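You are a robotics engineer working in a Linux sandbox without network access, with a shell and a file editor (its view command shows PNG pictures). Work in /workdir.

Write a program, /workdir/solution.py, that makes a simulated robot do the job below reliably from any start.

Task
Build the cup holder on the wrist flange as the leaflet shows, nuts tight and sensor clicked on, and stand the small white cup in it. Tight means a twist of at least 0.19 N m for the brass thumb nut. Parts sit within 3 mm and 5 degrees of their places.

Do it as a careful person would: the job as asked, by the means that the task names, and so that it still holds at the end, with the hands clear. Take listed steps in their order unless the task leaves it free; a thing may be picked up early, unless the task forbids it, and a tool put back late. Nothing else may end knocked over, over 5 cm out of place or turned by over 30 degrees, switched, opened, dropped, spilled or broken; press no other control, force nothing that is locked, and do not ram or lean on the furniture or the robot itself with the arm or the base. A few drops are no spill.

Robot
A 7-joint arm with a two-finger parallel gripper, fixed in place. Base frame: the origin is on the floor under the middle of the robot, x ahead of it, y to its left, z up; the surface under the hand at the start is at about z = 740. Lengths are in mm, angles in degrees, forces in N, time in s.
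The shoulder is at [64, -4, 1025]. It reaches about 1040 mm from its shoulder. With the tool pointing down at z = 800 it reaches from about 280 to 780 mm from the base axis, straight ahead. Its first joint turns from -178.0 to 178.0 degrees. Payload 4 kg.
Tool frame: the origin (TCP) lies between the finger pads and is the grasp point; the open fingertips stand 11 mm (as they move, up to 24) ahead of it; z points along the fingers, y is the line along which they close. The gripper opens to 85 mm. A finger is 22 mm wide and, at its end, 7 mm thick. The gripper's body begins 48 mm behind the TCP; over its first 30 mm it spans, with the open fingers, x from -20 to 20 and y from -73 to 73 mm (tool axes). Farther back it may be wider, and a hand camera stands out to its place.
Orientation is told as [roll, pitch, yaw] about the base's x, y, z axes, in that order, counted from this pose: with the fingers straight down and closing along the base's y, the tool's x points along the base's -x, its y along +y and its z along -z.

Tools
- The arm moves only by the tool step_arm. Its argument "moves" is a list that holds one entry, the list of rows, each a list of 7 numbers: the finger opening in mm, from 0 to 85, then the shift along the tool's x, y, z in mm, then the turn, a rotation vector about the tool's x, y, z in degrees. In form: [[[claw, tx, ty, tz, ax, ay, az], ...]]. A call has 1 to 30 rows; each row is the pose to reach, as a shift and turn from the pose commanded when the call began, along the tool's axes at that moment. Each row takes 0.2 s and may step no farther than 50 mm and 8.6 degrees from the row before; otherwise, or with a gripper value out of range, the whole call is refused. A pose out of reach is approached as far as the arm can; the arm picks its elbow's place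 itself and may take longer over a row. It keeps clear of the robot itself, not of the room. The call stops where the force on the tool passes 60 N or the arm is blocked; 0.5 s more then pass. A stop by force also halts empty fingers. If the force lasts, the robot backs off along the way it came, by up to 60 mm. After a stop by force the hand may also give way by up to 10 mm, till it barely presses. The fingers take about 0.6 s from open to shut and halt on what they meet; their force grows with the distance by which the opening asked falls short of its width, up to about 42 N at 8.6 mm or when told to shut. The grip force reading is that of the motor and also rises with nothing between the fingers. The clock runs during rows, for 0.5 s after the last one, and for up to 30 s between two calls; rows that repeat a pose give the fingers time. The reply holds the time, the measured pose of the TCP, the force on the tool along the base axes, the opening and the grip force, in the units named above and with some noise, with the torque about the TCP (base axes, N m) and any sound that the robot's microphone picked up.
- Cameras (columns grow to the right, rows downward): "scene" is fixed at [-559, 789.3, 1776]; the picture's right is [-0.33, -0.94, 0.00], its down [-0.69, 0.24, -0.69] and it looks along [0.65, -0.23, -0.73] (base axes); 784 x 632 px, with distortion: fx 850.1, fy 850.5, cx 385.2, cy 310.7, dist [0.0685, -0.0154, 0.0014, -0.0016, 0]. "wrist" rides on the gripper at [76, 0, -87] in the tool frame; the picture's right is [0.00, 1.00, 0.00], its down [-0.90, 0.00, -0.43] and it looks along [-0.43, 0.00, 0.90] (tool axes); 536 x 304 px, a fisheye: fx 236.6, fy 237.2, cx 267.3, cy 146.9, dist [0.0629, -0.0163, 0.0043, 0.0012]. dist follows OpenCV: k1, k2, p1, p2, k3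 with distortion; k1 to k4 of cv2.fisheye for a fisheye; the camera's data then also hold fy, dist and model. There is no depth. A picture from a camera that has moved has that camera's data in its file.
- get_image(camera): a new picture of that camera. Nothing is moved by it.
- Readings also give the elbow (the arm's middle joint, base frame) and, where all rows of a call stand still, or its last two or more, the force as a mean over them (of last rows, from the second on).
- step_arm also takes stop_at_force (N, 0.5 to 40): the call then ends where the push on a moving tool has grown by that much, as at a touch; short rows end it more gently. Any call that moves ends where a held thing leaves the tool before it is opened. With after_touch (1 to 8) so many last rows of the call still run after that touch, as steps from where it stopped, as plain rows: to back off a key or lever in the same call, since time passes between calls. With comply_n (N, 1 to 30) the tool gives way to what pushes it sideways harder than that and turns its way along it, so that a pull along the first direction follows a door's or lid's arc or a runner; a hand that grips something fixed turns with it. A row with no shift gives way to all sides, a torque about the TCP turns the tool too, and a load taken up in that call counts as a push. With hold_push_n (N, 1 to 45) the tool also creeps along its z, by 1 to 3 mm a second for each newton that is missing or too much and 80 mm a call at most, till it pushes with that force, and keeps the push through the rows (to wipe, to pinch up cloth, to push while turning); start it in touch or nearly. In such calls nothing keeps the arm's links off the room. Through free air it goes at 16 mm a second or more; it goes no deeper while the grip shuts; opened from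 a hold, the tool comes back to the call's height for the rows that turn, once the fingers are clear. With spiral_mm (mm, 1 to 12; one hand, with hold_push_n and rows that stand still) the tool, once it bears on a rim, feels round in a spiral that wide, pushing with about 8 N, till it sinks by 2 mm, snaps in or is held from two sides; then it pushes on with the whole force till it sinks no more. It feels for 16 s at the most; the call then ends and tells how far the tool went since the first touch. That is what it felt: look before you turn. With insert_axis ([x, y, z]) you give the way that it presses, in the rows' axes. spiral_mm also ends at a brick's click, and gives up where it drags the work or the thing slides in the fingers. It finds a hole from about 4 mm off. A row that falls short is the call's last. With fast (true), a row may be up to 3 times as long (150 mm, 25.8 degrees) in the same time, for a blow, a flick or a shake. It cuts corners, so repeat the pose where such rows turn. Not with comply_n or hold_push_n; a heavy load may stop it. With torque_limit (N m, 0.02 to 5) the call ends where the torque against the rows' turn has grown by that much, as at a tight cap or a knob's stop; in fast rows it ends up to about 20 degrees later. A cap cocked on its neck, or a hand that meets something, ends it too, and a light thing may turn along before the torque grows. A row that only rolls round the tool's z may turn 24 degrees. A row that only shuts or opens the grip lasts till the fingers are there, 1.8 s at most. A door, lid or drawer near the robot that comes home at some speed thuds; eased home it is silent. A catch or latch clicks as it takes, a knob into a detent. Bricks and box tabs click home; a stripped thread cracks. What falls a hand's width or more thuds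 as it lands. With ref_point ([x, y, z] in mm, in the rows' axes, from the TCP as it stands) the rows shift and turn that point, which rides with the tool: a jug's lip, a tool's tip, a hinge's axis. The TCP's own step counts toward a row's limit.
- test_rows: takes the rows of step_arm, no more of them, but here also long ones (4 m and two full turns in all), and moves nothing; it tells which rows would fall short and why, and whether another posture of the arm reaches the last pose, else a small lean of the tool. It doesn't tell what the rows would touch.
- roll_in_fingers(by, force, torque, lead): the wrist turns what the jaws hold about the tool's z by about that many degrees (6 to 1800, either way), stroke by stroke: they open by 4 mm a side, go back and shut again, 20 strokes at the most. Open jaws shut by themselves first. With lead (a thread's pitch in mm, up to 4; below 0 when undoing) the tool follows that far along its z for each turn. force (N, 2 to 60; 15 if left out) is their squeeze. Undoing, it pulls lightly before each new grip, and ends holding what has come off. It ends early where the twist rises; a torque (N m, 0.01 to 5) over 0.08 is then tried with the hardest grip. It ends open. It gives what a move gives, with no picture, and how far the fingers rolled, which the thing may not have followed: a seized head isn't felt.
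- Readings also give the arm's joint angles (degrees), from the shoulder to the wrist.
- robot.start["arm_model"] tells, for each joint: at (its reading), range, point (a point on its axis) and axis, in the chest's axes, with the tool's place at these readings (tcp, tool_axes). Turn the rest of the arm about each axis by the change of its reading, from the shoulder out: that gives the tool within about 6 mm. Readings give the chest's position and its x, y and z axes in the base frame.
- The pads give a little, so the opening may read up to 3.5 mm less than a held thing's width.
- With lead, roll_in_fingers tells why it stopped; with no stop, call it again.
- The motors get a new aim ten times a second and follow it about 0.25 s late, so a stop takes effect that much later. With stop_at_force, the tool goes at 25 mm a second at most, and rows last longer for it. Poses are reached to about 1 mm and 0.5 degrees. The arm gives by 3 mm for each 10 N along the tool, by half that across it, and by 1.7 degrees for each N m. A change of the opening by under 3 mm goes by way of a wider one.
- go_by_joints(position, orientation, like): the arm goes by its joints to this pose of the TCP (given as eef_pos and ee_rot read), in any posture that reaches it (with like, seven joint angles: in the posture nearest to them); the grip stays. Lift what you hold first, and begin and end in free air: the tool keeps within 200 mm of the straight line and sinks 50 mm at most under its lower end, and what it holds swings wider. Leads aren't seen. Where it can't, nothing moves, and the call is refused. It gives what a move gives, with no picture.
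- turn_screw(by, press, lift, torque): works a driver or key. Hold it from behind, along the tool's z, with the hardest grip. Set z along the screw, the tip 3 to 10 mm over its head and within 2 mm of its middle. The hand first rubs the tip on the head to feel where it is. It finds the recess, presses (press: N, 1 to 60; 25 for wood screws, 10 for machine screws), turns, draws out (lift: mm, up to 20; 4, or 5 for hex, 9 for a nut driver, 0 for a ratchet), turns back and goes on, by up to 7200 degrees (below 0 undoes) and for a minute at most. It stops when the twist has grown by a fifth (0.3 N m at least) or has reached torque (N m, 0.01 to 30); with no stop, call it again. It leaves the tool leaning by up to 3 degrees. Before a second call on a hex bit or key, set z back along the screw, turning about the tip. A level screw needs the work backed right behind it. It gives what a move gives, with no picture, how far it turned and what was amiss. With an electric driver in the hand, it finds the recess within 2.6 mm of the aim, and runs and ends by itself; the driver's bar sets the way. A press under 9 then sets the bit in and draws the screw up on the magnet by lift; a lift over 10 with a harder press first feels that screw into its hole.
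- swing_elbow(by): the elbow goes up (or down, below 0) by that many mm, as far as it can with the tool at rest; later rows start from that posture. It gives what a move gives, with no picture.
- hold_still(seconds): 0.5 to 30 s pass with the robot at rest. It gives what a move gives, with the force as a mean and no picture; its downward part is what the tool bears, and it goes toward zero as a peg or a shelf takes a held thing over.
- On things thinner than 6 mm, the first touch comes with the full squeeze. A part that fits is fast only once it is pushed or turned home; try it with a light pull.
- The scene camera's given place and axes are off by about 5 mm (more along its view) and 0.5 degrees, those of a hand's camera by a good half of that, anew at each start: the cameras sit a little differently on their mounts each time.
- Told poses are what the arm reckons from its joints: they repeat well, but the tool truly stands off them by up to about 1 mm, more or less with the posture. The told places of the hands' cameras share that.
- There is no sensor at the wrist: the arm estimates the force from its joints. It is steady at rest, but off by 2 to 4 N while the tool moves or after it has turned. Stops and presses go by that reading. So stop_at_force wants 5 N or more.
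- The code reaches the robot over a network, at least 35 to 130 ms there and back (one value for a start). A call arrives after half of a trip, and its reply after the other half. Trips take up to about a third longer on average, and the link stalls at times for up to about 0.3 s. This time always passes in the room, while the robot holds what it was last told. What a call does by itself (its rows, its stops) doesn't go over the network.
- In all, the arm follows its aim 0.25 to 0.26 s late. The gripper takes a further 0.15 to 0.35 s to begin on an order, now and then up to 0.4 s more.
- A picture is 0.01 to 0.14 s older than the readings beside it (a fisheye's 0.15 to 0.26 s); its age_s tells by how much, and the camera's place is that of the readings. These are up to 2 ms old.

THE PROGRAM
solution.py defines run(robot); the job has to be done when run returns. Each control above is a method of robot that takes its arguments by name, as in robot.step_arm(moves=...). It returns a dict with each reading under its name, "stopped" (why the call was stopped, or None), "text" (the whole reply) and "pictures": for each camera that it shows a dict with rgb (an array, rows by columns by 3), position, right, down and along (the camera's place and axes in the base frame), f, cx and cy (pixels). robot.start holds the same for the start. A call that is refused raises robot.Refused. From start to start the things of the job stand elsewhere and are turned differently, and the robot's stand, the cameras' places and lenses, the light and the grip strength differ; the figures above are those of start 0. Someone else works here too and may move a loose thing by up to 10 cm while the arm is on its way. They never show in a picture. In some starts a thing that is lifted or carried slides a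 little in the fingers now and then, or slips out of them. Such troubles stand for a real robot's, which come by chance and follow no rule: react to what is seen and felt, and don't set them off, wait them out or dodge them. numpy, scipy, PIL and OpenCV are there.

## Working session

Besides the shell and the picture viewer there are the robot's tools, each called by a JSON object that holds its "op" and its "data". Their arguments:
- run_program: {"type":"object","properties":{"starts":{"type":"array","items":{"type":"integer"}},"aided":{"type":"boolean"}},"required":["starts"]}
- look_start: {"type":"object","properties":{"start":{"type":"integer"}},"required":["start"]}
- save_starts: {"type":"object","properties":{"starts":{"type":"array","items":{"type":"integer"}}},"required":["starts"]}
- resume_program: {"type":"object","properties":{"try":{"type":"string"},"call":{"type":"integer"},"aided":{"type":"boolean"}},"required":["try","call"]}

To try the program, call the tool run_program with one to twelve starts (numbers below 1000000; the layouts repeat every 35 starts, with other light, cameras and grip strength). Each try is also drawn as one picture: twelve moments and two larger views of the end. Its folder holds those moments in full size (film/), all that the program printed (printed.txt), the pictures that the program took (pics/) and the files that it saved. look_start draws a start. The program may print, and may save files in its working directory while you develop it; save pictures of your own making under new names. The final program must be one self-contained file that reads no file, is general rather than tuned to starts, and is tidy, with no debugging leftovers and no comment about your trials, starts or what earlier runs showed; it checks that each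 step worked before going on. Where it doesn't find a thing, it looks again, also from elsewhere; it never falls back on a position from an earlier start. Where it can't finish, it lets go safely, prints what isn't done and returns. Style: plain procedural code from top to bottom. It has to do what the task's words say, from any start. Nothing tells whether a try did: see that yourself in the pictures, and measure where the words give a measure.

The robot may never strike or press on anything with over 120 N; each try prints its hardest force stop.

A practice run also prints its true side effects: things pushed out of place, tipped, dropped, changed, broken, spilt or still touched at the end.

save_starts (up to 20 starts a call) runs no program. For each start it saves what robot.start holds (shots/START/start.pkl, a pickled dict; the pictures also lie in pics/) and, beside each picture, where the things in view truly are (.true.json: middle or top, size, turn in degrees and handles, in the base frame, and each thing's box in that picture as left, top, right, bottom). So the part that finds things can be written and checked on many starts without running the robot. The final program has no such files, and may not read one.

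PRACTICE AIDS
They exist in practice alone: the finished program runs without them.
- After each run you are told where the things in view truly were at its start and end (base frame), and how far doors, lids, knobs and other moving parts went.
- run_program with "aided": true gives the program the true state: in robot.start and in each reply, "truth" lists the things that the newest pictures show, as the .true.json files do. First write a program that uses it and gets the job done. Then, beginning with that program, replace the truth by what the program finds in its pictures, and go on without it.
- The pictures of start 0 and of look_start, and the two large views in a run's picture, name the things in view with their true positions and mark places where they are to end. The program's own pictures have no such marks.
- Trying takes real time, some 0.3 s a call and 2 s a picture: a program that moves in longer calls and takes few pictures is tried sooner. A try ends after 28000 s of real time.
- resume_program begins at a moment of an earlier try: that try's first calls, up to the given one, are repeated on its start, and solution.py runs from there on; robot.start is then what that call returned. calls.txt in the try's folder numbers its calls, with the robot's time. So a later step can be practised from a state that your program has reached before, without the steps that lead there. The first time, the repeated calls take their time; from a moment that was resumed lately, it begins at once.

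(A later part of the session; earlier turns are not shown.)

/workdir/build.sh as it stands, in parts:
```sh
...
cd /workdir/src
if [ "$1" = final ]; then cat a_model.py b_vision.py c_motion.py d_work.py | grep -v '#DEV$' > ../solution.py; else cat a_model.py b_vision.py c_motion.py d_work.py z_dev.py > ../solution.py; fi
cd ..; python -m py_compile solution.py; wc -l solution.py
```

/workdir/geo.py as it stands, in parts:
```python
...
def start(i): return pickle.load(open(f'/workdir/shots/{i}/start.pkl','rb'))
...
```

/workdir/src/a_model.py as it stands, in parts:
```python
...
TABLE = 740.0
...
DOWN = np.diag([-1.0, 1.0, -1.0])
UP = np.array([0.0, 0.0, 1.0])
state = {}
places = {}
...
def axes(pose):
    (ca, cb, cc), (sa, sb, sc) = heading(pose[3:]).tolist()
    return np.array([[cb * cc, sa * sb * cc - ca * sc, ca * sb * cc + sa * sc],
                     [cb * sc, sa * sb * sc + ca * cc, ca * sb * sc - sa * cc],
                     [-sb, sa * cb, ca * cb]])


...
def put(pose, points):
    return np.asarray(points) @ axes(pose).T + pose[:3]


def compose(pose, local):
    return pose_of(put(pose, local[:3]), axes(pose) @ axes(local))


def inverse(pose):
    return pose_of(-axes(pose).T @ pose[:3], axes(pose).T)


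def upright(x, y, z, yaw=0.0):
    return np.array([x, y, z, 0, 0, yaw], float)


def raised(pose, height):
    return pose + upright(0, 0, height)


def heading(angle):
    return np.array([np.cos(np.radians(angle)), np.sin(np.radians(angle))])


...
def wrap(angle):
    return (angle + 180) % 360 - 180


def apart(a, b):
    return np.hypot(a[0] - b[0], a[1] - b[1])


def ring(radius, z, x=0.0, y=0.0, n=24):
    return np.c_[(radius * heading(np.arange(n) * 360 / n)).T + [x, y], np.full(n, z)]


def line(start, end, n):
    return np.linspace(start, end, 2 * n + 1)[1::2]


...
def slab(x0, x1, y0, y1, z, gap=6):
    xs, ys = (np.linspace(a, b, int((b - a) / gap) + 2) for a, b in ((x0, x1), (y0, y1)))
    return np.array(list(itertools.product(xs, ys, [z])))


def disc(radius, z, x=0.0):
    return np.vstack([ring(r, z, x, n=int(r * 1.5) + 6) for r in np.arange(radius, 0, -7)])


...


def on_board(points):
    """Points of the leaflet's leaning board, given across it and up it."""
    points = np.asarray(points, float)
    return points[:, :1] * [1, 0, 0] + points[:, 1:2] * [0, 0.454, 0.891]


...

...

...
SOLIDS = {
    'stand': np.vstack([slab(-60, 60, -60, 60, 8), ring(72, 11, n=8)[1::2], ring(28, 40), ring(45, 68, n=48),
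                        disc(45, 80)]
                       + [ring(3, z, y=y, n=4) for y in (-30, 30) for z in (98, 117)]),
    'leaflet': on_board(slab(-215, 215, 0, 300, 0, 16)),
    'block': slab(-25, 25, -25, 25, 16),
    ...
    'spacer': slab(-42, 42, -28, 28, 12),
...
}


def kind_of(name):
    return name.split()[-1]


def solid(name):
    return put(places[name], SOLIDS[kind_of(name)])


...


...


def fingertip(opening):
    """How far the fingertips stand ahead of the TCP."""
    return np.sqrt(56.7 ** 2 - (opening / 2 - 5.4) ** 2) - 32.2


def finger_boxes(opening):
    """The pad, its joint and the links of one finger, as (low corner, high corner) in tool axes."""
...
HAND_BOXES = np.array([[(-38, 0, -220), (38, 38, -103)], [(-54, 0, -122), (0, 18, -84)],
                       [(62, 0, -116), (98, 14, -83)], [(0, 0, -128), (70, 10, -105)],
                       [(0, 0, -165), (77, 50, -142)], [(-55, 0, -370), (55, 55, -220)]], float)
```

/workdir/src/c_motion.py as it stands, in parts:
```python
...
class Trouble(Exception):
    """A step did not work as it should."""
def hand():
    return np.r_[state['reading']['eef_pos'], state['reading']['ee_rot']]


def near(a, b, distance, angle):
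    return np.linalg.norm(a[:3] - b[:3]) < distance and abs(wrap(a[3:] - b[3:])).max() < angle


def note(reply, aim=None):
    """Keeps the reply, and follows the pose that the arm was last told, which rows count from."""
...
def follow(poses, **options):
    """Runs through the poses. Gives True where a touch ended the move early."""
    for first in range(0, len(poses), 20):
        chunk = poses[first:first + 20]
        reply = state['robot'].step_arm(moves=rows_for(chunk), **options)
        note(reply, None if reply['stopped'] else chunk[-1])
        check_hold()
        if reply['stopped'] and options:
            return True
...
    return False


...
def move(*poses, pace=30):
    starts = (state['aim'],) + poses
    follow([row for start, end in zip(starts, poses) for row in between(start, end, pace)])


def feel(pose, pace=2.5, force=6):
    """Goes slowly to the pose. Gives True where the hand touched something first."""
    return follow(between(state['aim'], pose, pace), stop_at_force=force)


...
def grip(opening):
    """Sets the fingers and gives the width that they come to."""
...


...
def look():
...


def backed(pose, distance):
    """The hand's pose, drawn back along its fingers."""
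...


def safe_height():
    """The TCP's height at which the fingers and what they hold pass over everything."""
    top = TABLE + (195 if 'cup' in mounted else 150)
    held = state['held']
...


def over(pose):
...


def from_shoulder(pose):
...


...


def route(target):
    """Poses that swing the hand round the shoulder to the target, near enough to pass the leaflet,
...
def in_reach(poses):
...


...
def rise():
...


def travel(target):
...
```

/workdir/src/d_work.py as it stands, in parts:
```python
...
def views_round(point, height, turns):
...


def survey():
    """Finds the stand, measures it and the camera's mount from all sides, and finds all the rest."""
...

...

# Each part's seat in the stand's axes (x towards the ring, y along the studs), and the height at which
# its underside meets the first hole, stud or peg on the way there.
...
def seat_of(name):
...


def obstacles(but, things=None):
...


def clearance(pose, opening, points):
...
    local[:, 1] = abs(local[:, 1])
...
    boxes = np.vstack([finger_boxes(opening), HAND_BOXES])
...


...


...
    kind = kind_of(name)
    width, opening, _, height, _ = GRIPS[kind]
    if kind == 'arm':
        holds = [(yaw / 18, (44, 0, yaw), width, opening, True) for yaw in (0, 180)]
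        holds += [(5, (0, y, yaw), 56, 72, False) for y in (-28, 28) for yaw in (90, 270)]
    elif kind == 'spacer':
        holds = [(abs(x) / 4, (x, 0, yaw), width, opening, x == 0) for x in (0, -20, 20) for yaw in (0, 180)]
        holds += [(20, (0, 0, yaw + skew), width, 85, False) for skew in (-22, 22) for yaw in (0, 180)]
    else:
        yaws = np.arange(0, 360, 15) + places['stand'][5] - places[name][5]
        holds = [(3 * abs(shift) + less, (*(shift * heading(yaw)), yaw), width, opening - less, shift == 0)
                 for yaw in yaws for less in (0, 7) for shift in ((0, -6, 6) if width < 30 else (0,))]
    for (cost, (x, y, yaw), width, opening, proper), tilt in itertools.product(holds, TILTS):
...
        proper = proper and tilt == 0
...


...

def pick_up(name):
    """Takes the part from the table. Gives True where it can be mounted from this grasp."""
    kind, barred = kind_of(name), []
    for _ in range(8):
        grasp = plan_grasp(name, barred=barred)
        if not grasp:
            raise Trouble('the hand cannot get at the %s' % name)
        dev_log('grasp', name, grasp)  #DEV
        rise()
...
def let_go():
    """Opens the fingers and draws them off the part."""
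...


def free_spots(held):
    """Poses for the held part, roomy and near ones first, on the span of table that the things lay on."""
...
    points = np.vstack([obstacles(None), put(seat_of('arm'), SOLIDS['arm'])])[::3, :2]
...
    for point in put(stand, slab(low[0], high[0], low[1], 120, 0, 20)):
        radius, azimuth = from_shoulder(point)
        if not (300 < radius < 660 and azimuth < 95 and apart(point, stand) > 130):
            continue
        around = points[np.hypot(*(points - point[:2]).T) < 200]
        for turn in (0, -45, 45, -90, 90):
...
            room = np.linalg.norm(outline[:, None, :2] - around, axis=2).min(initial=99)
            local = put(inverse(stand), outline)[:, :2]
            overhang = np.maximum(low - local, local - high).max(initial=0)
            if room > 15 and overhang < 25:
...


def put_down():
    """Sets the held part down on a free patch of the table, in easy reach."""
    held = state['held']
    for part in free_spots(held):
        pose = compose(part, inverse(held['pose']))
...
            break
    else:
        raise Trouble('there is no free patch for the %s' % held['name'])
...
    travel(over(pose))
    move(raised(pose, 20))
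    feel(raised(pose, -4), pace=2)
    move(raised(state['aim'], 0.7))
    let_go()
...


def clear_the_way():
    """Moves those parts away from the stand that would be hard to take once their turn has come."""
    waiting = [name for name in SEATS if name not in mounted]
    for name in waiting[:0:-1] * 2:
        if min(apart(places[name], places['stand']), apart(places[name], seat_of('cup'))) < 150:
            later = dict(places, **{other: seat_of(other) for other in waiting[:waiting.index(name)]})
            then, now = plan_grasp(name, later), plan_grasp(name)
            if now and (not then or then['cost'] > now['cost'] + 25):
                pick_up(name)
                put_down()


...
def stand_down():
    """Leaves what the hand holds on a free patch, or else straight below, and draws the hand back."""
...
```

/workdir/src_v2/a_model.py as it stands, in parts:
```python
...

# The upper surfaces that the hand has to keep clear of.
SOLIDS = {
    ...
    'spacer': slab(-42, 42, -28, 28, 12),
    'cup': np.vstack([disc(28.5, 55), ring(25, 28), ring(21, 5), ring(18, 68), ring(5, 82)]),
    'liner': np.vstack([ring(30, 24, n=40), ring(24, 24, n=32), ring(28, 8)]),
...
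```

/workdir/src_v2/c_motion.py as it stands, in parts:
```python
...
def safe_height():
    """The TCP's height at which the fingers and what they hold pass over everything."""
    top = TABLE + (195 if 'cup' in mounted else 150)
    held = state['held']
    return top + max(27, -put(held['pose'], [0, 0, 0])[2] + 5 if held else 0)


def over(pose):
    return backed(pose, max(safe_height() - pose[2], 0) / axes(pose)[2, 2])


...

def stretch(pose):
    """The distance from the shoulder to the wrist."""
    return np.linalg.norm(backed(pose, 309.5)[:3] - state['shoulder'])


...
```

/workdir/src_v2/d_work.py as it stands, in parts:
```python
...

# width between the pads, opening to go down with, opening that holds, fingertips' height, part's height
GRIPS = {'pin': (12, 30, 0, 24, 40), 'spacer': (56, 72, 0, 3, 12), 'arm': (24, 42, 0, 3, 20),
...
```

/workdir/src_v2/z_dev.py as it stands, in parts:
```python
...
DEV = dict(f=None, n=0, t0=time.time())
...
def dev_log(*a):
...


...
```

```bash
cd /workdir && cp -r src src_v2 && cat > ed.py <<'E'
def sub(path, old, new, count=1):
    s=open(path).read()
    assert old in s, (path, old)
    open(path,'w').write(s.replace(old,new,count))
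def span(path, start, end, new):
    s=open(path).read()
    i=s.index(start); j=s.index(end,i) if end else len(s)
    open(path,'w').write(s[:i]+new+s[j:])
A,B,C,D,Z=['src/%s.py'%n for n in ('a_model','b_vision','c_motion','d_work','z_dev')]
E
python - <<'E'
from ed import *
sub(A,"def on_board(points):",'''def lathe(profile):
    """Points on the skin of a round thing."""
    corners = np.array([(1, profile[0][1])] + profile + [(1, profile[-1][1])], float)
    steps = np.vstack([np.linspace(a, b, int(apart(a, b) / 7) + 2)[1:] for a, b in zip(corners, corners[1:])])
    return np.vstack([ring(radius, z, n=4 * int(radius / 3 + 1)) for radius, z in steps])


def on_board(points):''')
sub(A,"# The upper surfaces that the hand has to keep clear of.",'''# The round parts' outlines as (radius, height), and the rolls at which they can rest, upright first.
PROFILES = {'pin': [(6, 0), (6, 40)], 'nut': [(6, 0), (6, 4.6), (12.25, 4.6), (12.25, 14.6)],
            'sensor': [(8, 0), (8, 22)], 'liner': [(26, 0), (26.3, 14), (29.8, 14), (29.8, 24)],
            'cup': [(19.5, 0), (27, 53), (28.5, 53), (28.5, 54.5), (24, 55), (17, 68), (2, 81)]}
ROLLS = {'pin': (0, 90, 180), 'nut': (0, 90, 180), 'sensor': (0, 90, 180), 'liner': (0, 75, 180), 'cup': (0, 81)}

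# The surfaces that the hand has to keep clear of.''')
span(A,"    'cup': np.vstack([disc(28.5, 55)","def kind_of",'''    **{kind: lathe(profile) for kind, profile in PROFILES.items()},
}


''')
sub(A,"def fingertip(opening):",'''def resting(kind, point, roll, yaw):
    """The pose of a thing that rests on the table at that roll."""
    pose = np.array([point[0], point[1], 0, roll, 0, yaw], float)
    return raised(pose, TABLE - put(pose, SOLIDS[kind])[:, 2].min())


def roll_of(name):
    return min(ROLLS.get(kind_of(name), [0]), key=lambda roll: abs(wrap(places[name][3] - roll)))


def fingertip(opening):''')
# motion
sub(C,"""        if reply['stopped'] and options:
            return True
        if reply['stopped'] or not near(hand(), chunk[-1], 6, 3):
            raise Trouble('the arm did not get through (%s)' % reply['stopped'])""","""        if reply['stopped'] and options:
            return True
        if reply['stopped'] or 'out of reach' in reply['text'] and not near(hand(), chunk[-1], 3, 2):
            raise Trouble('the arm did not get through (%s)' % (reply['stopped'] or 'out of reach'))""")
sub(C,"return backed(pose, max(safe_height() - pose[2], 0) / axes(pose)[2, 2])","return raised(pose, max(safe_height() - pose[2], 0))")
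sub(C,"return top + max(27, -put(held['pose'], [0, 0, 0])[2] + 5 if held else 0)","return top + max(27, np.linalg.norm(held['pose'][[1, 2]]) + 5 if held else 0)")
span(D,"# width between the pads","# Each part's seat",'''# The width between the pads, the opening to go down with, the opening that holds, the fingertips'
# height on the upright part, and the heights between which its flanks take the pads.
GRIPS = {'pin': (12, 30, 0, 24, (12, 38)), 'spacer': (56, 72, 0, 3, (0, 12)), 'arm': (24, 42, 0, 3, (0, 12)),
         'nut': (24, 40, 0, 5, (5, 14)), 'sensor': (16, 32, 0, 11, (6, 21)), 'liner': (60, 74, 0, 16, (15, 24)),
         'cup': (57, 74, 52, 39, (50, 56))}
TILTS = (0, 5, 10, 20, 30, 40, 50, 60, -5, -10, -20, -30)

''')
span(D,"def clearance(","def pick_up(",'''def clearance(pose, opening, points):
    """The least distance from the hand, on its way straight down, to the points and the table."""
    middle = backed(pose, 150)
    points = points[np.hypot(*(points - middle[:3])[:, :2].T) < 130 + 230 * np.sin(np.radians(abs(pose[4])))]
    points = (points - np.arange(0, 160, 10)[:, None, None] * UP).reshape(-1, 3)
    local = (points[points[:, 2] > TABLE] - pose[:3]) @ axes(pose) @ DOWN
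    local[:, 1] = abs(local[:, 1])
    local = local[(abs(local[:, 0] - 20) < 110) & (local[:, 1] < 100) & (local[:, 2] < 50)][:, None]
    boxes = np.vstack([finger_boxes(opening), HAND_BOXES])
    gaps = np.maximum(np.maximum(boxes[:, 0] - local, local - boxes[:, 1]), 0)
    corners = np.array([corner for box in HAND_BOXES for corner in itertools.product(*box.T)])
    return np.linalg.norm(gaps, axis=2).min(initial=put(pose, corners @ DOWN)[:, 2].min() - TABLE)


def off_table(tips):
    """The fingertips' pose, raised till their lower corners pass over the table."""
    return raised(tips, max(TABLE + 2 + 11 * np.sin(np.radians(abs(tips[4]))) - tips[2], 0))


def upright_grasps(name):
    """The ways to take an upright part: a cost, the fingertips' pose, the width and the opening, and
    the roll to set it down at, which is None where it can be mounted from that grasp."""
    kind = kind_of(name)
    width, opening, _, height, _ = GRIPS[kind]
    if kind == 'arm':
        holds = [(yaw / 18, (44, 0, yaw), width, opening, True) for yaw in (0, 180)]
        holds += [(5, (0, y, yaw), 56, 72, False) for y in (-28, 28) for yaw in (90, 270)]
    elif kind == 'spacer':
        holds = [(abs(x) / 4, (x, 0, yaw), width, opening, x == 0) for x in (0, -20, 20) for yaw in (0, 180)]
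        holds += [(20, (0, 0, yaw + skew), width, 85, False) for skew in (-22, 22) for yaw in (0, 180)]
    else:
        yaws = np.arange(0, 360, 15) + places['stand'][5] - places[name][5]
        holds = [(3 * abs(shift) + less, (*(shift * heading(yaw)), yaw), width, opening - less, shift == 0)
                 for yaw in yaws for less in (0, 7) for shift in ((0, -6, 6) if width < 30 else (0,))]
    for (cost, (x, y, yaw), width, opening, proper), tilt in itertools.product(holds, TILTS):
        tips = np.r_[[x, y] - 4 * np.sin(np.radians(tilt)) * heading(yaw), height, 0, tilt, yaw]
        proper = proper and tilt == 0
        yield (cost + abs(tilt) + 60 * (not proper), off_table(compose(places[name], tips)), width, opening,
               None if proper else 0)


def fallen_grasps(name):
    """The ways to take a part that lies or is upside down; those that turn it up a stage cost less."""
    kind, roll = kind_of(name), roll_of(name)
    width, opening, _, _, span = GRIPS[kind]
    flank = line(span[0] * UP, span[1] * UP, 10)
    better = ROLLS[kind][ROLLS[kind].index(roll) - 1]
    better = state.get('goal', better)  #DEV
    for spin in range(0, 360, 20) if roll % 180 == 0 else [0]:
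        part = places[name] + upright(0, 0, 0, spin)
        for side, tilt, goal, less in itertools.product((-90, 90), TILTS, (better, roll), (0, 7)):
            tips = off_table(backed(np.r_[put(part, flank.mean(axis=0)), 0, tilt, part[5] + side], -8))
            turn = compose(resting(kind, part, goal, part[5]), inverse(part))
            after = compose(turn, tips)
            if abs(after[3]) < 1 and -46 < after[4] < 66:
                tips = compose(inverse(turn), off_table(after))
                on_pad = put(inverse(tips), put(part, flank))
                cover = np.mean((abs(on_pad[:, 0]) < 10) & (on_pad[:, 2] > 1))
                cost = 60 + abs(tilt) if goal == roll else max(-35 - after[4], 0)
                if cover > 0.2:
                    yield cost + less + 30 * (1 - cover), tips, width, opening - less, goal
    if roll == 90:
        length = PROFILES[kind][-1][1]
        for side, tilt in itertools.product((0, 180), TILTS):
            tips = np.r_[put(places[name], length / 2 * UP)[:2], TABLE, 0, tilt, places[name][5] + side]
            yield 90 + abs(tilt), off_table(tips), length, length + 14, roll


def plan_grasp(name, things=None, barred=()):
    """The handiest grasp that is in reach and keeps the hand clear of everything else, or None."""
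    others, best, least = obstacles(name, things), None, np.inf
    ways = fallen_grasps(name) if roll_of(name) else upright_grasps(name)
    ways = fallen_grasps(name) if state.get('goal') else ways  #DEV
    for cost, tips, width, opening, goal in sorted(ways, key=lambda way: way[0]):
        if cost >= least:
            break
        pose = backed(tips, fingertip(width))
        strain = arm_strain(pose)
        cost += strain + abs(wrap(pose[5] - state['aim'][5])) / 25
        if cost >= least or any(near(pose, bad, 15, 4) for bad in barred):
            continue
        room = min(clearance(pose, gap, others) for gap in (opening, width))
        cost += 2 * max(9 - room, 0) ** 2
        if room > 1 and cost < least and (opening == 85 or clearance(pose, opening, solid(name)) > 1.5):
            best, least = dict(pose=pose, width=width, opening=opening, goal=goal, room=room, cost=cost), cost
    return best


''')
sub(C,'''def stretch(pose):
    """The distance from the shoulder to the wrist."""
    return np.linalg.norm(backed(pose, 309.5)[:3] - state['shoulder'])
''','''def arm_strain(pose):
    """How awkward the pose and the one over it are for the arm; infinite where they are beyond it."""
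    wrists = [backed(pose, 309.5), backed(over(pose), 309.5)]
    radius, azimuth = from_shoulder(wrists[0])
    stretch = max(np.linalg.norm(wrist[:3] - state['shoulder']) for wrist in wrists)
    roll = abs(wrap(180 + pose[5] - azimuth))
    outward = radius - from_shoulder(pose)[0]
    if stretch > 728 or radius < 230 or roll > 170 - abs(pose[4]):
        return np.inf
    return roll / 10 + max(roll - 140, 0) + max(stretch - 700, 0) + max(outward, 0) / 8
''')
span(D,"def free_spots(","def clear_the_way(",'''def free_spots(held):
    """Poses for the held part, roomy and near ones first, on the span of table that the things lay on."""
    kind, stand, (low, high) = kind_of(held['name']), places['stand'], state['table']
    points = np.vstack([obstacles(None), put(seat_of('arm'), SOLIDS['arm'])])[::3, :2]
    rest, rated = resting(kind, (0, 0), held['goal'] or 0, 0), []
    holder = compose(rest, inverse(held['pose']))
    for point in put(stand, slab(low[0], high[0], low[1], 120, 0, 20)):
        radius, azimuth = from_shoulder(point)
        if not (300 < radius < 660 and azimuth < 95 and apart(point, stand) > 130):
            continue
        around = points[np.hypot(*(points - point[:2]).T) < 200]
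        for turn in (0, -45, 45, -90, 90):
            pose = rest + upright(*point[:2], 0, azimuth + 180 + turn - holder[5])
            outline = put(pose, SOLIDS[kind][::7])
            room = np.linalg.norm(outline[:, None, :2] - around, axis=2).min(initial=99)
            local = put(inverse(stand), outline)[:, :2]
            overhang = np.maximum(low - local, local - high).max(initial=0)
            if room > 15 and overhang < 25:
                rated.append((apart(pose, hand()) - 12 * min(room, 60) + 15 * overhang + 8 * max(radius - 600, 0)
                              + 3 * arm_strain(compose(pose, inverse(held['pose']))), pose))
    return [pose for cost, pose in sorted(rated, key=lambda entry: entry[0]) if cost < np.inf]


def put_down():
    """Sets the held part down on a free patch of the table, in easy reach."""
    held = state['held']
    for part in free_spots(held):
        pose = compose(part, inverse(held['pose']))
        if clearance(pose, held['opening'], obstacles(None)) > 8 and in_reach(route(over(pose)) + [pose]):
            break
    else:
        raise Trouble('there is no free patch for the %s' % held['name'])
    dev_log('put down', part, pose)  #DEV
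    travel(over(pose))
    move(raised(pose, 20))
    feel(raised(pose, -4), pace=2)
    move(raised(state['aim'], 0.7))
    let_go()
    places[held['name']] = resting(kind_of(held['name']), places[held['name']], part[3], part[5])


''')
E
cat src/a_model.py src/b_vision.py src/c_motion.py src/d_work.py src/z_dev.py > solution.py; cat >> solution.py <<'E'


def blind_pick(name):
    kind = kind_of(name)
    barred = []
    for _ in range(5):
        grasp = plan_grasp(name, barred=barred)
        dev_log('grasp', name, grasp)
        state['opening'] = grasp['opening']
        rise()
        if in_reach(route(over(grasp['pose'])) + [grasp['pose']]):
            break
        barred.append(grasp['pose'])
    travel(over(grasp['pose'])); look()
    move(raised(grasp['pose'], 40)); look()
    feel(grasp['pose'], pace=4); look()
    w = grip(GRIPS[kind][2])
    if abs(w - grasp['width'] + 1) > 3.5:
        grip(grasp['opening']); rise()
        raise Trouble('missed %s %.1f' % (name, w))
    seen = places.pop(name)
    if abs(wrap(seen[3])) % 180 < 1:
        options = [seen * [1, 1, 1, 1, 1, 0] + upright(0, 0, 0, hand()[5] + s) for s in (90, -90)]
        def ok(p):
            t = compose(compose(resting(kind, p, grasp['goal'] or 0, p[5]), inverse(p)), hand())
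            return abs(t[3]) < 3 and -48 < t[4] < 68
        seen = [p for p in options if ok(p)][0]
    state['held'] = dict(name=name, pose=compose(inverse(hand()), seen), width=w, opening=grasp['opening'], goal=grasp['goal'])
    dev_log('held', state['held'])
    rise()


def run(robot):
    scene, model = robot.start['pictures']['scene'], robot.start['arm_model']
    state.update(robot=robot, opening=85, held=None, mount=np.zeros(6),
                 shoulder=np.add(robot.start['chest position'], model['point'][1]),
                 centre=scene['position'] + scene['along'] * (TABLE - scene['position'][2]) / scene['along'][2])
    note(robot.start)
    survey()
    def sync(name):
        key = kind_of(name)
        H = PROFILES[key][-1][1]
        mid = put(places[name], H / 2 * UP)
        t = min([t for t in state['reading']['truth'] if t['name'].endswith(key)], key=lambda t: apart(t['centre'], mid))
        dev_log('SYNC', name, places[name], mid, t['centre'], t['yaw'], t['tilt'])
        if roll_of(name) % 180 == 0 or apart(t['centre'], mid) > 4:
            places[name][:2] += np.array(t['centre'][:2]) - mid[:2]
        return t['tilt']
    def looks(name):
        state['opening'] = 85
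        mid = put(places[name], PROFILES[kind_of(name)][-1][1] / 2 * UP)
        views_round(mid, TABLE + 177, (-180, -90))
        return sync(name)
    for name in ('pin', 'first nut', 'sensor', 'liner', 'cup'):
        rolls = ROLLS[kind_of(name)]
        try:
            looks(name)
            for goal in list(rolls[1:]) + list(rolls[-2::-1]):
                for _ in range(3):
                    state['goal'] = goal
                    blind_pick(name)
                    put_down()
                    tilt = looks(name)
                    print(name, 'goal', goal, 'now', roll_of(name), 'true tilt', tilt)
                    if abs(tilt - roll_of(name)) > 20:
                        raise Trouble('unexpected')
                    if roll_of(name) == goal:
                        break
        except (Trouble, TypeError) as trouble:
            print(name, 'trouble', trouble)
            stand_down()
E
python -m py_compile solution.py
```

```text
(no output)
```

{"op": "run_program", "data": {"starts": [11,2], "aided": true}}

```text
start 11: the program ran to its end; ended at 562 s after 467 calls; force stops 0; side effects: none; picture: runs/019_start11/film.png
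truly, at the start (base frame, mm): brass centring pin middle [331.0, 574.0, 760.0], turned -134.0 degrees; black spacer plate middle [-47.0, 533.0, 746.0], turned 51.0 degrees; beige ring arm middle [35.0, 825.0, 750.0], turned 112.0 degrees; blue ring liner middle [179.0, 471.0, 752.0], turned 147.0 degrees; small white vanilla cup middle [313.0, 282.0, 781.0], turned 110.0 degrees; brass thumb nut middle [275.0, 384.0, 747.0], turned -3.0 degrees; brass thumb nut middle [78.0, 423.0, 747.0], turned 161.0 degrees; orange cup sensor middle [624.0, 336.0, 751.0], turned 59.0 degrees; steel pin block middle [50.0, 502.0, 748.0], turned -45.0 degrees
truly, at the end (base frame, mm): black spacer plate middle [-47.0, 533.0, 746.0], turned 51.0 degrees; beige ring arm middle [35.0, 825.0, 750.0], turned 112.0 degrees; blue ring liner middle [170.0, 313.0, 769.0], turned -35.0 degrees; small white vanilla cup middle [303.0, 225.0, 781.0], turned 88.0 degrees; brass thumb nut middle [275.0, 384.0, 747.0], turned -3.0 degrees; brass thumb nut middle [78.0, 423.0, 747.0], turned 161.0 degrees; orange cup sensor middle [562.0, 329.0, 748.0], turned 35.0 degrees; steel pin block middle [50.0, 502.0, 748.0], turned -45.0 degrees
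pin goal 90 now 0 true tilt 0
pin trouble the arm did not get through (out of reach)
first nut trouble the arm did not get through (out of reach)
sensor trouble the arm did not get through (out of reach)
liner goal 75 now 75 true tilt 78
liner goal 180 now 75 true tilt 78
liner goal 180 now 75 true tilt 78
liner goal 180 now 75 true tilt 75
liner goal 75 now 75 true tilt 78
liner goal 0 now 75 true tilt 80
liner goal 0 now 75 true tilt 78
liner goal 0 now 75 true tilt 78
cup goal 81 now 81 true tilt 81
cup goal 0 now 0 true tilt 0

start 2: the program ran to its end; ended at 990 s after 864 calls; force stops 0; side effects: none; picture: runs/019_start2/film.png
truly, at the start (base frame, mm): brass centring pin middle [360.0, 172.0, 760.0], turned -179.0 degrees; black spacer plate middle [377.0, 590.0, 746.0], turned 123.0 degrees; beige ring arm middle [187.0, 637.0, 750.0], turned -116.0 degrees; blue ring liner middle [220.0, 399.0, 752.0], turned -14.0 degrees; small white vanilla cup middle [452.0, 410.0, 781.0], turned 1.0 degrees; brass thumb nut middle [467.0, 294.0, 747.0], turned -36.0 degrees; brass thumb nut middle [613.0, 280.0, 747.0], turned 152.0 degrees; orange cup sensor middle [355.0, 285.0, 751.0], turned 15.0 degrees
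truly, at the end (base frame, mm): brass centring pin middle [448.0, 166.0, 746.0], turned 135.0 degrees; black spacer plate middle [377.0, 590.0, 746.0], turned 123.0 degrees; beige ring arm middle [187.0, 637.0, 750.0], turned -116.0 degrees; blue ring liner middle [239.0, 367.0, 752.0], turned 112.0 degrees; small white vanilla cup middle [490.0, 196.0, 781.0], turned -101.0 degrees; brass thumb nut middle [467.0, 294.0, 747.0], turned -36.0 degrees; brass thumb nut middle [551.0, 282.0, 752.0], turned 120.0 degrees; orange cup sensor middle [301.0, 257.0, 748.0], turned -43.0 degrees
pin goal 90 now 0 true tilt 0
pin goal 90 now 90 true tilt 90
pin goal 180 now 90 true tilt 90
pin trouble missed pin 0.0
first nut goal 90 now 90 true tilt 90
first nut goal 180 now 180 true tilt 180
first nut goal 90 now 90 true tilt 90
first nut goal 0 now 90 true tilt 90
first nut goal 0 now 90 true tilt 90
first nut goal 0 now 90 true tilt 90
sensor goal 90 now 90 true tilt 90
sensor goal 180 now 90 true tilt 90
sensor goal 180 now 90 true tilt 90
sensor goal 180 now 90 true tilt 90
sensor goal 90 now 90 true tilt 90
sensor goal 0 now 90 true tilt 90
sensor goal 0 now 90 true tilt 90
sensor goal 0 now 90 true tilt 90
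liner goal 75 now 75 true tilt 78
liner goal 180 now 75 true tilt 78
liner goal 180 now 75 true tilt 78
liner goal 180 now 75 true tilt 78
liner goal 75 now 75 true tilt 78
liner goal 0 now 75 true tilt 78
liner goal 0 now 75 true tilt 0
liner trouble unexpected
cup goal 81 now 81 true tilt 81
cup goal 0 now 0 true tilt 0
```

```bash
cd /workdir && for s in 2 11; do echo == $s; grep -h '# grasp\|# put down\|# test\|SYNC' runs/019_start$s/out.txt | sed "s/np.float64//g; s/array//g; s/'//g; s/  */ /g" | cut -c1-200 | head -$([ $s = 2 ] && echo 48 || echo 30); done; grep -h -B1 'out of reach' runs/019_start11/out.txt | cut -c1-330 | head -12
```

```text
== 2
# SYNC pin [359.02 170.92 740. 0. 0. 0. ] [359.02 170.92 760. ] [360.0, 172.0, 760.0] -179.0 0
# grasp pin {pose: ([ 360. , 172. , 781.5, 0. , -0. , -150. ]), width: 12, opening: 30, goal: 0, room: (67.32717822697511), cost: (69.61828112493635)}
# put down [365.71 183.58 740. 0. 0. 301.29] [ 365.91 183.58 781.6 -0.1 0. -148.71]
# SYNC pin [365.44 183.63 740. 0. 0. 301.29] [365.44 183.63 760. ] [366.0, 182.0, 760.0] -179.0 0
# grasp pin {pose: ([ 358.71, 160.49, 773.25, -0. , 60. , -108.71]), width: 12, opening: 30, goal: 90, room: (28.48304084961444), cost: (32.370553020110606)}
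# put down [379.63 169.65 746. 90. 0. 208.3 ] [363.56 199.16 768.52 0.4 -30.1 -61.7 ]
# SYNC pin [379.57 169.39 746. 90. 0. 208.3 ] [370.09 187. 746. ] [371.0, 187.0, 746.0] -151.0 90
# grasp pin {pose: ([371.88, 183.68, 768.71, 0. , -30. , 118.3 ]), width: 12, opening: 30, goal: 180, room: (51.59498154286143), cost: (38.13165613876981)}
# test would fall short: row 9, 10, 11 (row 9: joint 6, 7 at its end (1 is at the shoulder); short by 1.0 mm and 14.0 degrees; another posture of the arm reaches the last pose)
# grasp pin {pose: ([367.72, 191.41, 766.5 , 0. , 0. , -61.7 ]), width: 12, opening: 30, goal: 90, room: (68.76102837155223), cost: (74.7362042850109)}
# put down [365.71 183.58 746. 90. 0. 121.18] [ 387.28 196.66 766.2 0. 0.1 -148.71]
# SYNC pin [366.28 182.9 746. 90. 0. 121.18] [383.39 193.26 746. ] [383.0, 194.0, 746.0] 121.0 90
# grasp pin {pose: ([ 387.67, 195.85, 766.5 , -0. , -0. , -148.82]), width: 12, opening: 30, goal: 90, room: (43.585520629172734), cost: (69.60077604547823)}
# SYNC first nut [613.02 280.92 740. 0. 0. 0. ] [613.02 280.92 747.3 ] [613.0, 280.0, 747.0] 152.0 0
# grasp first nut {pose: ([ 599.03, 271.93, 763.58, 0. , 60. , -150. ]), width: 24, opening: 40, goal: 90, room: (18.818189111161587), cost: (4.02188415539358)}
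# put down [586.85 265.49 752.25 90. 0. 26.96] [597.97 244.56 768.67 -0.2 -30.1 116.96]
# SYNC first nut [586.72 265.74 752.25 90. 0. 26.96] [590.03 259.23 752.25] [582.0, 254.0, 753.0] 28.0 90
# grasp first nut {pose: ([574.62, 268.51, 768.38, -0. , -30. , -63.04]), width: 24, opening: 40, goal: 180, room: (30.301342010863415), cost: (25.251549442956385)}
# put down [572.93 279.42 754.6 180. 0. 299.06] [ 559.17 271.33 763.49 -0.22 59.9 -151.22]
# SYNC first nut [573.02 279.38 754.6 180. 0. 299.06] [573.02 279.38 747.3 ] [573.0, 277.0, 747.0] -137.0 180
# grasp first nut {pose: ([ 558.9 , 269.16, 763.58, -0. , 60. , -150.94]), width: 24, opening: 40, goal: 90, room: (16.454826205666997), cost: (18.68245470662563)}
# put down [559.15 265.64 752.25 90. 0. 208.24] [563.63 257.72 767.86 -0.1 -30.1 118.24]
# SYNC first nut [559.01 265.92 752.25 90. 0. 208.24] [555.56 272.35 752.25] [555.0, 271.0, 753.0] -152.0 90
# grasp first nut {pose: ([554.52, 274.29, 768.36, 0. , -0. , -61.76]), width: 24, opening: 40, goal: 90, room: (45.480827861012095), cost: (68.93138509995818)}
# put down [545.23 279.56 752.25 90. 0. 119.99] [ 553.98 283.85 768.5 0.2 -0.2 -149.85]
# SYNC first nut [545.22 279.81 752.25 90. 0. 119.99] [551.54 283.46 752.25] [552.0, 282.0, 753.0] 120.0 90
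# grasp first nut {pose: ([ 553.45, 284.56, 768.36, 0. , 0. , -150.01]), width: 24, opening: 40, goal: 90, room: (51.6830976630338), cost: (63.625187271850976)}
# put down [545.23 279.56 752.25 90. 0. 120.04] [ 553.41 284.26 767.8 0.2 0.2 -149.85]
# SYNC first nut [545.52 279.51 752.25 90. 0. 120.04] [551.84 283.17 752.25] [552.0, 282.0, 752.0] 120.0 90
# grasp first nut {pose: ([ 553.74, 284.27, 768.36, 0. , 0. , -149.96]), width: 24, opening: 40, goal: 90, room: (51.92123763612851), cost: (63.61242942751526)}
# put down [545.23 279.56 752.25 90. 0. 120.19] [ 553.2 284.17 767.9 -0.1 -0.3 -149.85]
# SYNC first nut [544.94 279.33 752.25 90. 0. 120.19] [551.25 283. 752.25] [551.0, 282.0, 752.0] 120.0 90
# SYNC sensor [355.02 284.92 740. 0. 0. 0. ] [355.02 284.92 751. ] [355.0, 285.0, 751.0] 15.0 0
# grasp sensor {pose: ([341.36, 292.87, 768.67, 0. , -30. , -30. ]), width: 16, opening: 32, goal: 90, room: (28.20361355245375), cost: (17.82696966819912)}
# put down [337.41 294.53 748. 90. 0. 271.78] [ 308.21 294.03 764.06 0.1 59.9 -178.22]
# test would fall short: row 2, 3, 4, 5 (row 2: the arm would meet the robots body; short by 5.0 mm and 20.0 degrees; another posture of the arm reaches the last pose)
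# SYNC sensor [337.77 294.73 748. 90. 0. 271.78] [326.78 294.38 748. ] [326.0, 296.0, 748.0] -88.0 90
# grasp sensor {pose: ([ 324.28, 294.31, 766.44, 0. , -0. , -178.22]), width: 16, opening: 32, goal: 90, room: (68.2413168463285), cost: (70.07784935035835)}
# put down [337.41 294.53 748. 90. 0. 316.56] [ 328.21 284.52 766.3 0.1 0.3 -133.22]
# SYNC sensor [337.35 295.3 748. 90. 0. 316.56] [329.79 287.31 748. ] [330.0, 286.0, 748.0] -43.0 90
# grasp sensor {pose: ([ 328.07, 285.5 , 766.44, 0. , -0. , -133.44]), width: 16, opening: 32, goal: 90, room: (62.167019015261104), cost: (63.642900990409544)}
# put down [323.63 280.75 748. 90. 0. 316.83] [ 314.43 270.81 766.6 -0. -0. -133.13]
# SYNC sensor [324.03 280.72 748. 90. 0. 316.83] [316.51 272.69 748. ] [315.0, 272.0, 748.0] -43.0 90
# grasp sensor {pose: ([ 314.8 , 270.87, 766.44, 0. , -0. , -133.17]), width: 16, opening: 32, goal: 90, room: (57.39713574804771), cost: (63.5991048331004)}
# put down [309.86 266.97 748. 90. 0. 317.2 ] [ 300.89 256.7 766.1 -0.1 0. -133.03]
# SYNC sensor [309.93 267.41 748. 90. 0. 317.2 ] [302.45 259.34 748. ] [302.0, 257.0, 748.0] -43.0 90
# grasp sensor {pose: ([ 300.75, 257.51, 766.44, 0. , -0. , -132.8 ]), width: 16, opening: 32, goal: 90, room: (56.63694448384353), cost: (63.61154158925391)}
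# put down [309.86 266.97 748. 90. 0. 317.17] [ 300.12 257.37 766.1 0.1 -0.1 -133.03]
== 11
# SYNC pin [331.99 575.84 740. 0. 0. 0. ] [331.99 575.84 760. ] [331.0, 574.0, 760.0] -134.0 0
# grasp pin {pose: ([ 331. , 574. , 781.5, 0. , -0. , -110. ]), width: 12, opening: 30, goal: 0, room: (8.923950090544265), cost: (69.9019650431821)}
# put down [165.17 587.06 740. 0. 0. 350.36] [165.19 587.47 781.5 0. 0.1 -99.64]
# SYNC pin [164.93 586.9 740. 0. 0. 350.36] [164.93 586.9 760. ] [165.0, 587.0, 760.0] -125.0 0
# grasp pin {pose: ([ 153.77, 567.26, 773.25, -0. , 60. , -119.64]), width: 12, opening: 30, goal: 90, room: (9.52264976029069), cost: (29.11945331654985)}
# put down [151.18 573.11 746. 90. 0. 261.5 ] [118.05 578.03 768.88 0. -30.1 -8.5 ]
# test would fall short: row 9, 10, 11, 12, 13, 14, 15, 16 (row 9: joint 6, 7 at its end (1 is at the shoulder); short by 2.0 mm and 173.0 degrees; another posture of the arm reaches the last pose)
# put down [109.51 586.91 746. 90. 0. 85.71] [142.92 584.44 768.88 0. -30.1 175.71]
# SYNC first nut [275.99 381.84 740. 0. 0. 0. ] [275.99 381.84 747.3 ] [275.0, 384.0, 747.0] -3.0 0
# grasp first nut {pose: ([ 261.03, 375.93, 763.58, 0. , 60. , -150. ]), width: 24, opening: 40, goal: 90, room: (14.03967530614748), cost: (11.70523802544303)}
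# SYNC sensor [623.99 335.84 740. 0. 0. 0. ] [623.99 335.84 751. ] [624.0, 336.0, 751.0] 59.0 0
# grasp sensor {pose: ([ 606.1 , 325.67, 763.75, 0. , 60. , -150. ]), width: 16, opening: 32, goal: 90, room: (18.981085955916683), cost: (15.824574240658608)}
# put down [567.34 323.79 748. 90. 0. 212.83] [554.07 343.79 768.28 0.1 -30. -57.17]
# test would fall short: row 9, 10, 11, 12, 13, 14, 15, 16 (row 9: joint 7 at its end (1 is at the shoulder); short by 1.0 mm and 170.0 degrees; another posture of the arm reaches the last pose)
# put down [553.5 337.66 748. 90. 0. 34.68] [567.41 318.1 768.28 0.1 -30. 124.68]
# SYNC liner [179.99 471.84 740. 0. 0. 0. ] [179.99 471.84 752. ] [179.0, 471.0, 752.0] 147.0 0
# grasp liner {pose: ([ 176.61, 464.42, 767.84, -0. , 40. , -110. ]), width: 60, opening: 74, goal: 75, room: (10.598062780132627), cost: (4.979044938603158)}
# put down [164.2 392.28 765.16 75. 0. 75.88] [188.41 386.36 779.18 -0.1 -35. 165.88]
# SYNC liner [164.51 392. 765.16 75. 0. 75.88] [175.75 389.17 768.27] [178.0, 393.0, 769.0] 73.0 78
# grasp liner {pose: ([185.03, 391.23, 781.09, 0. , -0. , -14.12]), width: 60, opening: 74, goal: 75, room: (29.01840652027513), cost: (69.3547874593519)}
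# put down [178.04 378.4 765.16 75. 0. 343.51] [ 172.37 360.48 781.4 -0. -0. -106.56]
# SYNC liner [178.6 378.15 765.16 75. 0. 343.51] [175.31 367.04 768.27] [181.0, 365.0, 769.0] -21.0 78
# grasp liner {pose: ([ 178.94, 358.05, 781.09, -0. , -0. , -106.49]), width: 60, opening: 74, goal: 75, room: (46.524322000888425), cost: (63.70499600753363)}
# put down [177.9 350.57 765.16 75. 0. 342.34] [ 172.54 332.56 781.4 0.1 0.2 -107.78]
# SYNC liner [178.45 350.55 765.16 75. 0. 342.34] [174.93 339.51 768.27] [178.0, 338.0, 769.0] -23.0 78
# grasp liner {pose: ([ 172.73, 332.6 , 781.09, 0. , 0. , -107.66]), width: 60, opening: 74, goal: 75, room: (67.13808958343004), cost: (63.61333712335667)}
# put down [163.92 336.62 765.16 75. 0. 343.74] [ 157.81 318.62 781.8 -0.1 0.1 -106.3 ]
# SYNC liner [164.36 336.26 765.16 75. 0. 343.74] [161.12 325.13 768.27] [161.0, 327.0, 768.0] -32.0 75
# grasp liner {pose: ([ 159.09, 318.18, 781.09, -0. , -0. , -106.26]), width: 60, opening: 74, goal: 75, room: (79.11641673504245), cost: (63.60484779537685)}
# put down [163.92 336.62 765.16 75. 0. 343.54] [ 158.9 318.98 781.2 -0. 0. -106.3 ]
#     put_down>travel>follow 114.0 [139.6, 571.5, 931.5] [-0.1, -0.1, 147.1] F [-0.2, -1.5, -1.3] Tz 0.12 w 12.0 24.1 j [72, -82]   HELD pin [  0.7  -0.  -26.5] tilt 60
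#     put_down>travel>follow 118.0 [126.5, 575.1, 931.7] [0.3, -0.1, 45.9] F [-0.6, 0.5, 0.2] Tz -0.04 w 12.0 23.6 j [115, -175] ['out of reach, approached as far as the arm can: row 14 (row 14: joint 6, 7 at its end (1 is at the shoulder); short by 2.0 mm and 8.0 degrees)']  HELD pin [ -0.5   0.1 -26.7] tilt 60
--
#       truth liner[179, 471, 752]/147/0 cup[313, 282, 781]/110/0 nut[275, 384, 747]/-3/0
#     blind_pick>move>follow 151.8 [260.9, 377.4, 917.2] [0.4, 59.8, -150.0] F [1.4, 0.6, 0.0] Tz -0.07 w 40.0 0.0 j [96, 55] ["out of reach, approached as far as the arm can: row 1 (row 1: the arm would meet the robot's body; short by 29.0 mm and 0.0 degrees)"]  
--
#     put_down>travel>follow 185.3 [582.0, 328.6, 924.7] [0.0, 0.0, 116.1] F [-0.8, -0.1, -1.1] Tz -0.04 w 16.1 23.9 j [64, -70]   HELD sensor [  0.8   0.7 -23.7] tilt 60
#     put_down>travel>follow 189.6 [563.3, 338.1, 924.5] [0.1, 0.0, 1.9] F [0.7, 3.6, 0.7] Tz -0.22 w 16.1 24.0 j [110, -175] ['out of reach, approached as far as the arm can: row 15 (row 15: joint 7 at its end (1 is at the shoulder); short by 1.0 mm and 4.0 degrees)']  HELD sensor [  0.7  -0.2 -23.5] tilt 60
```

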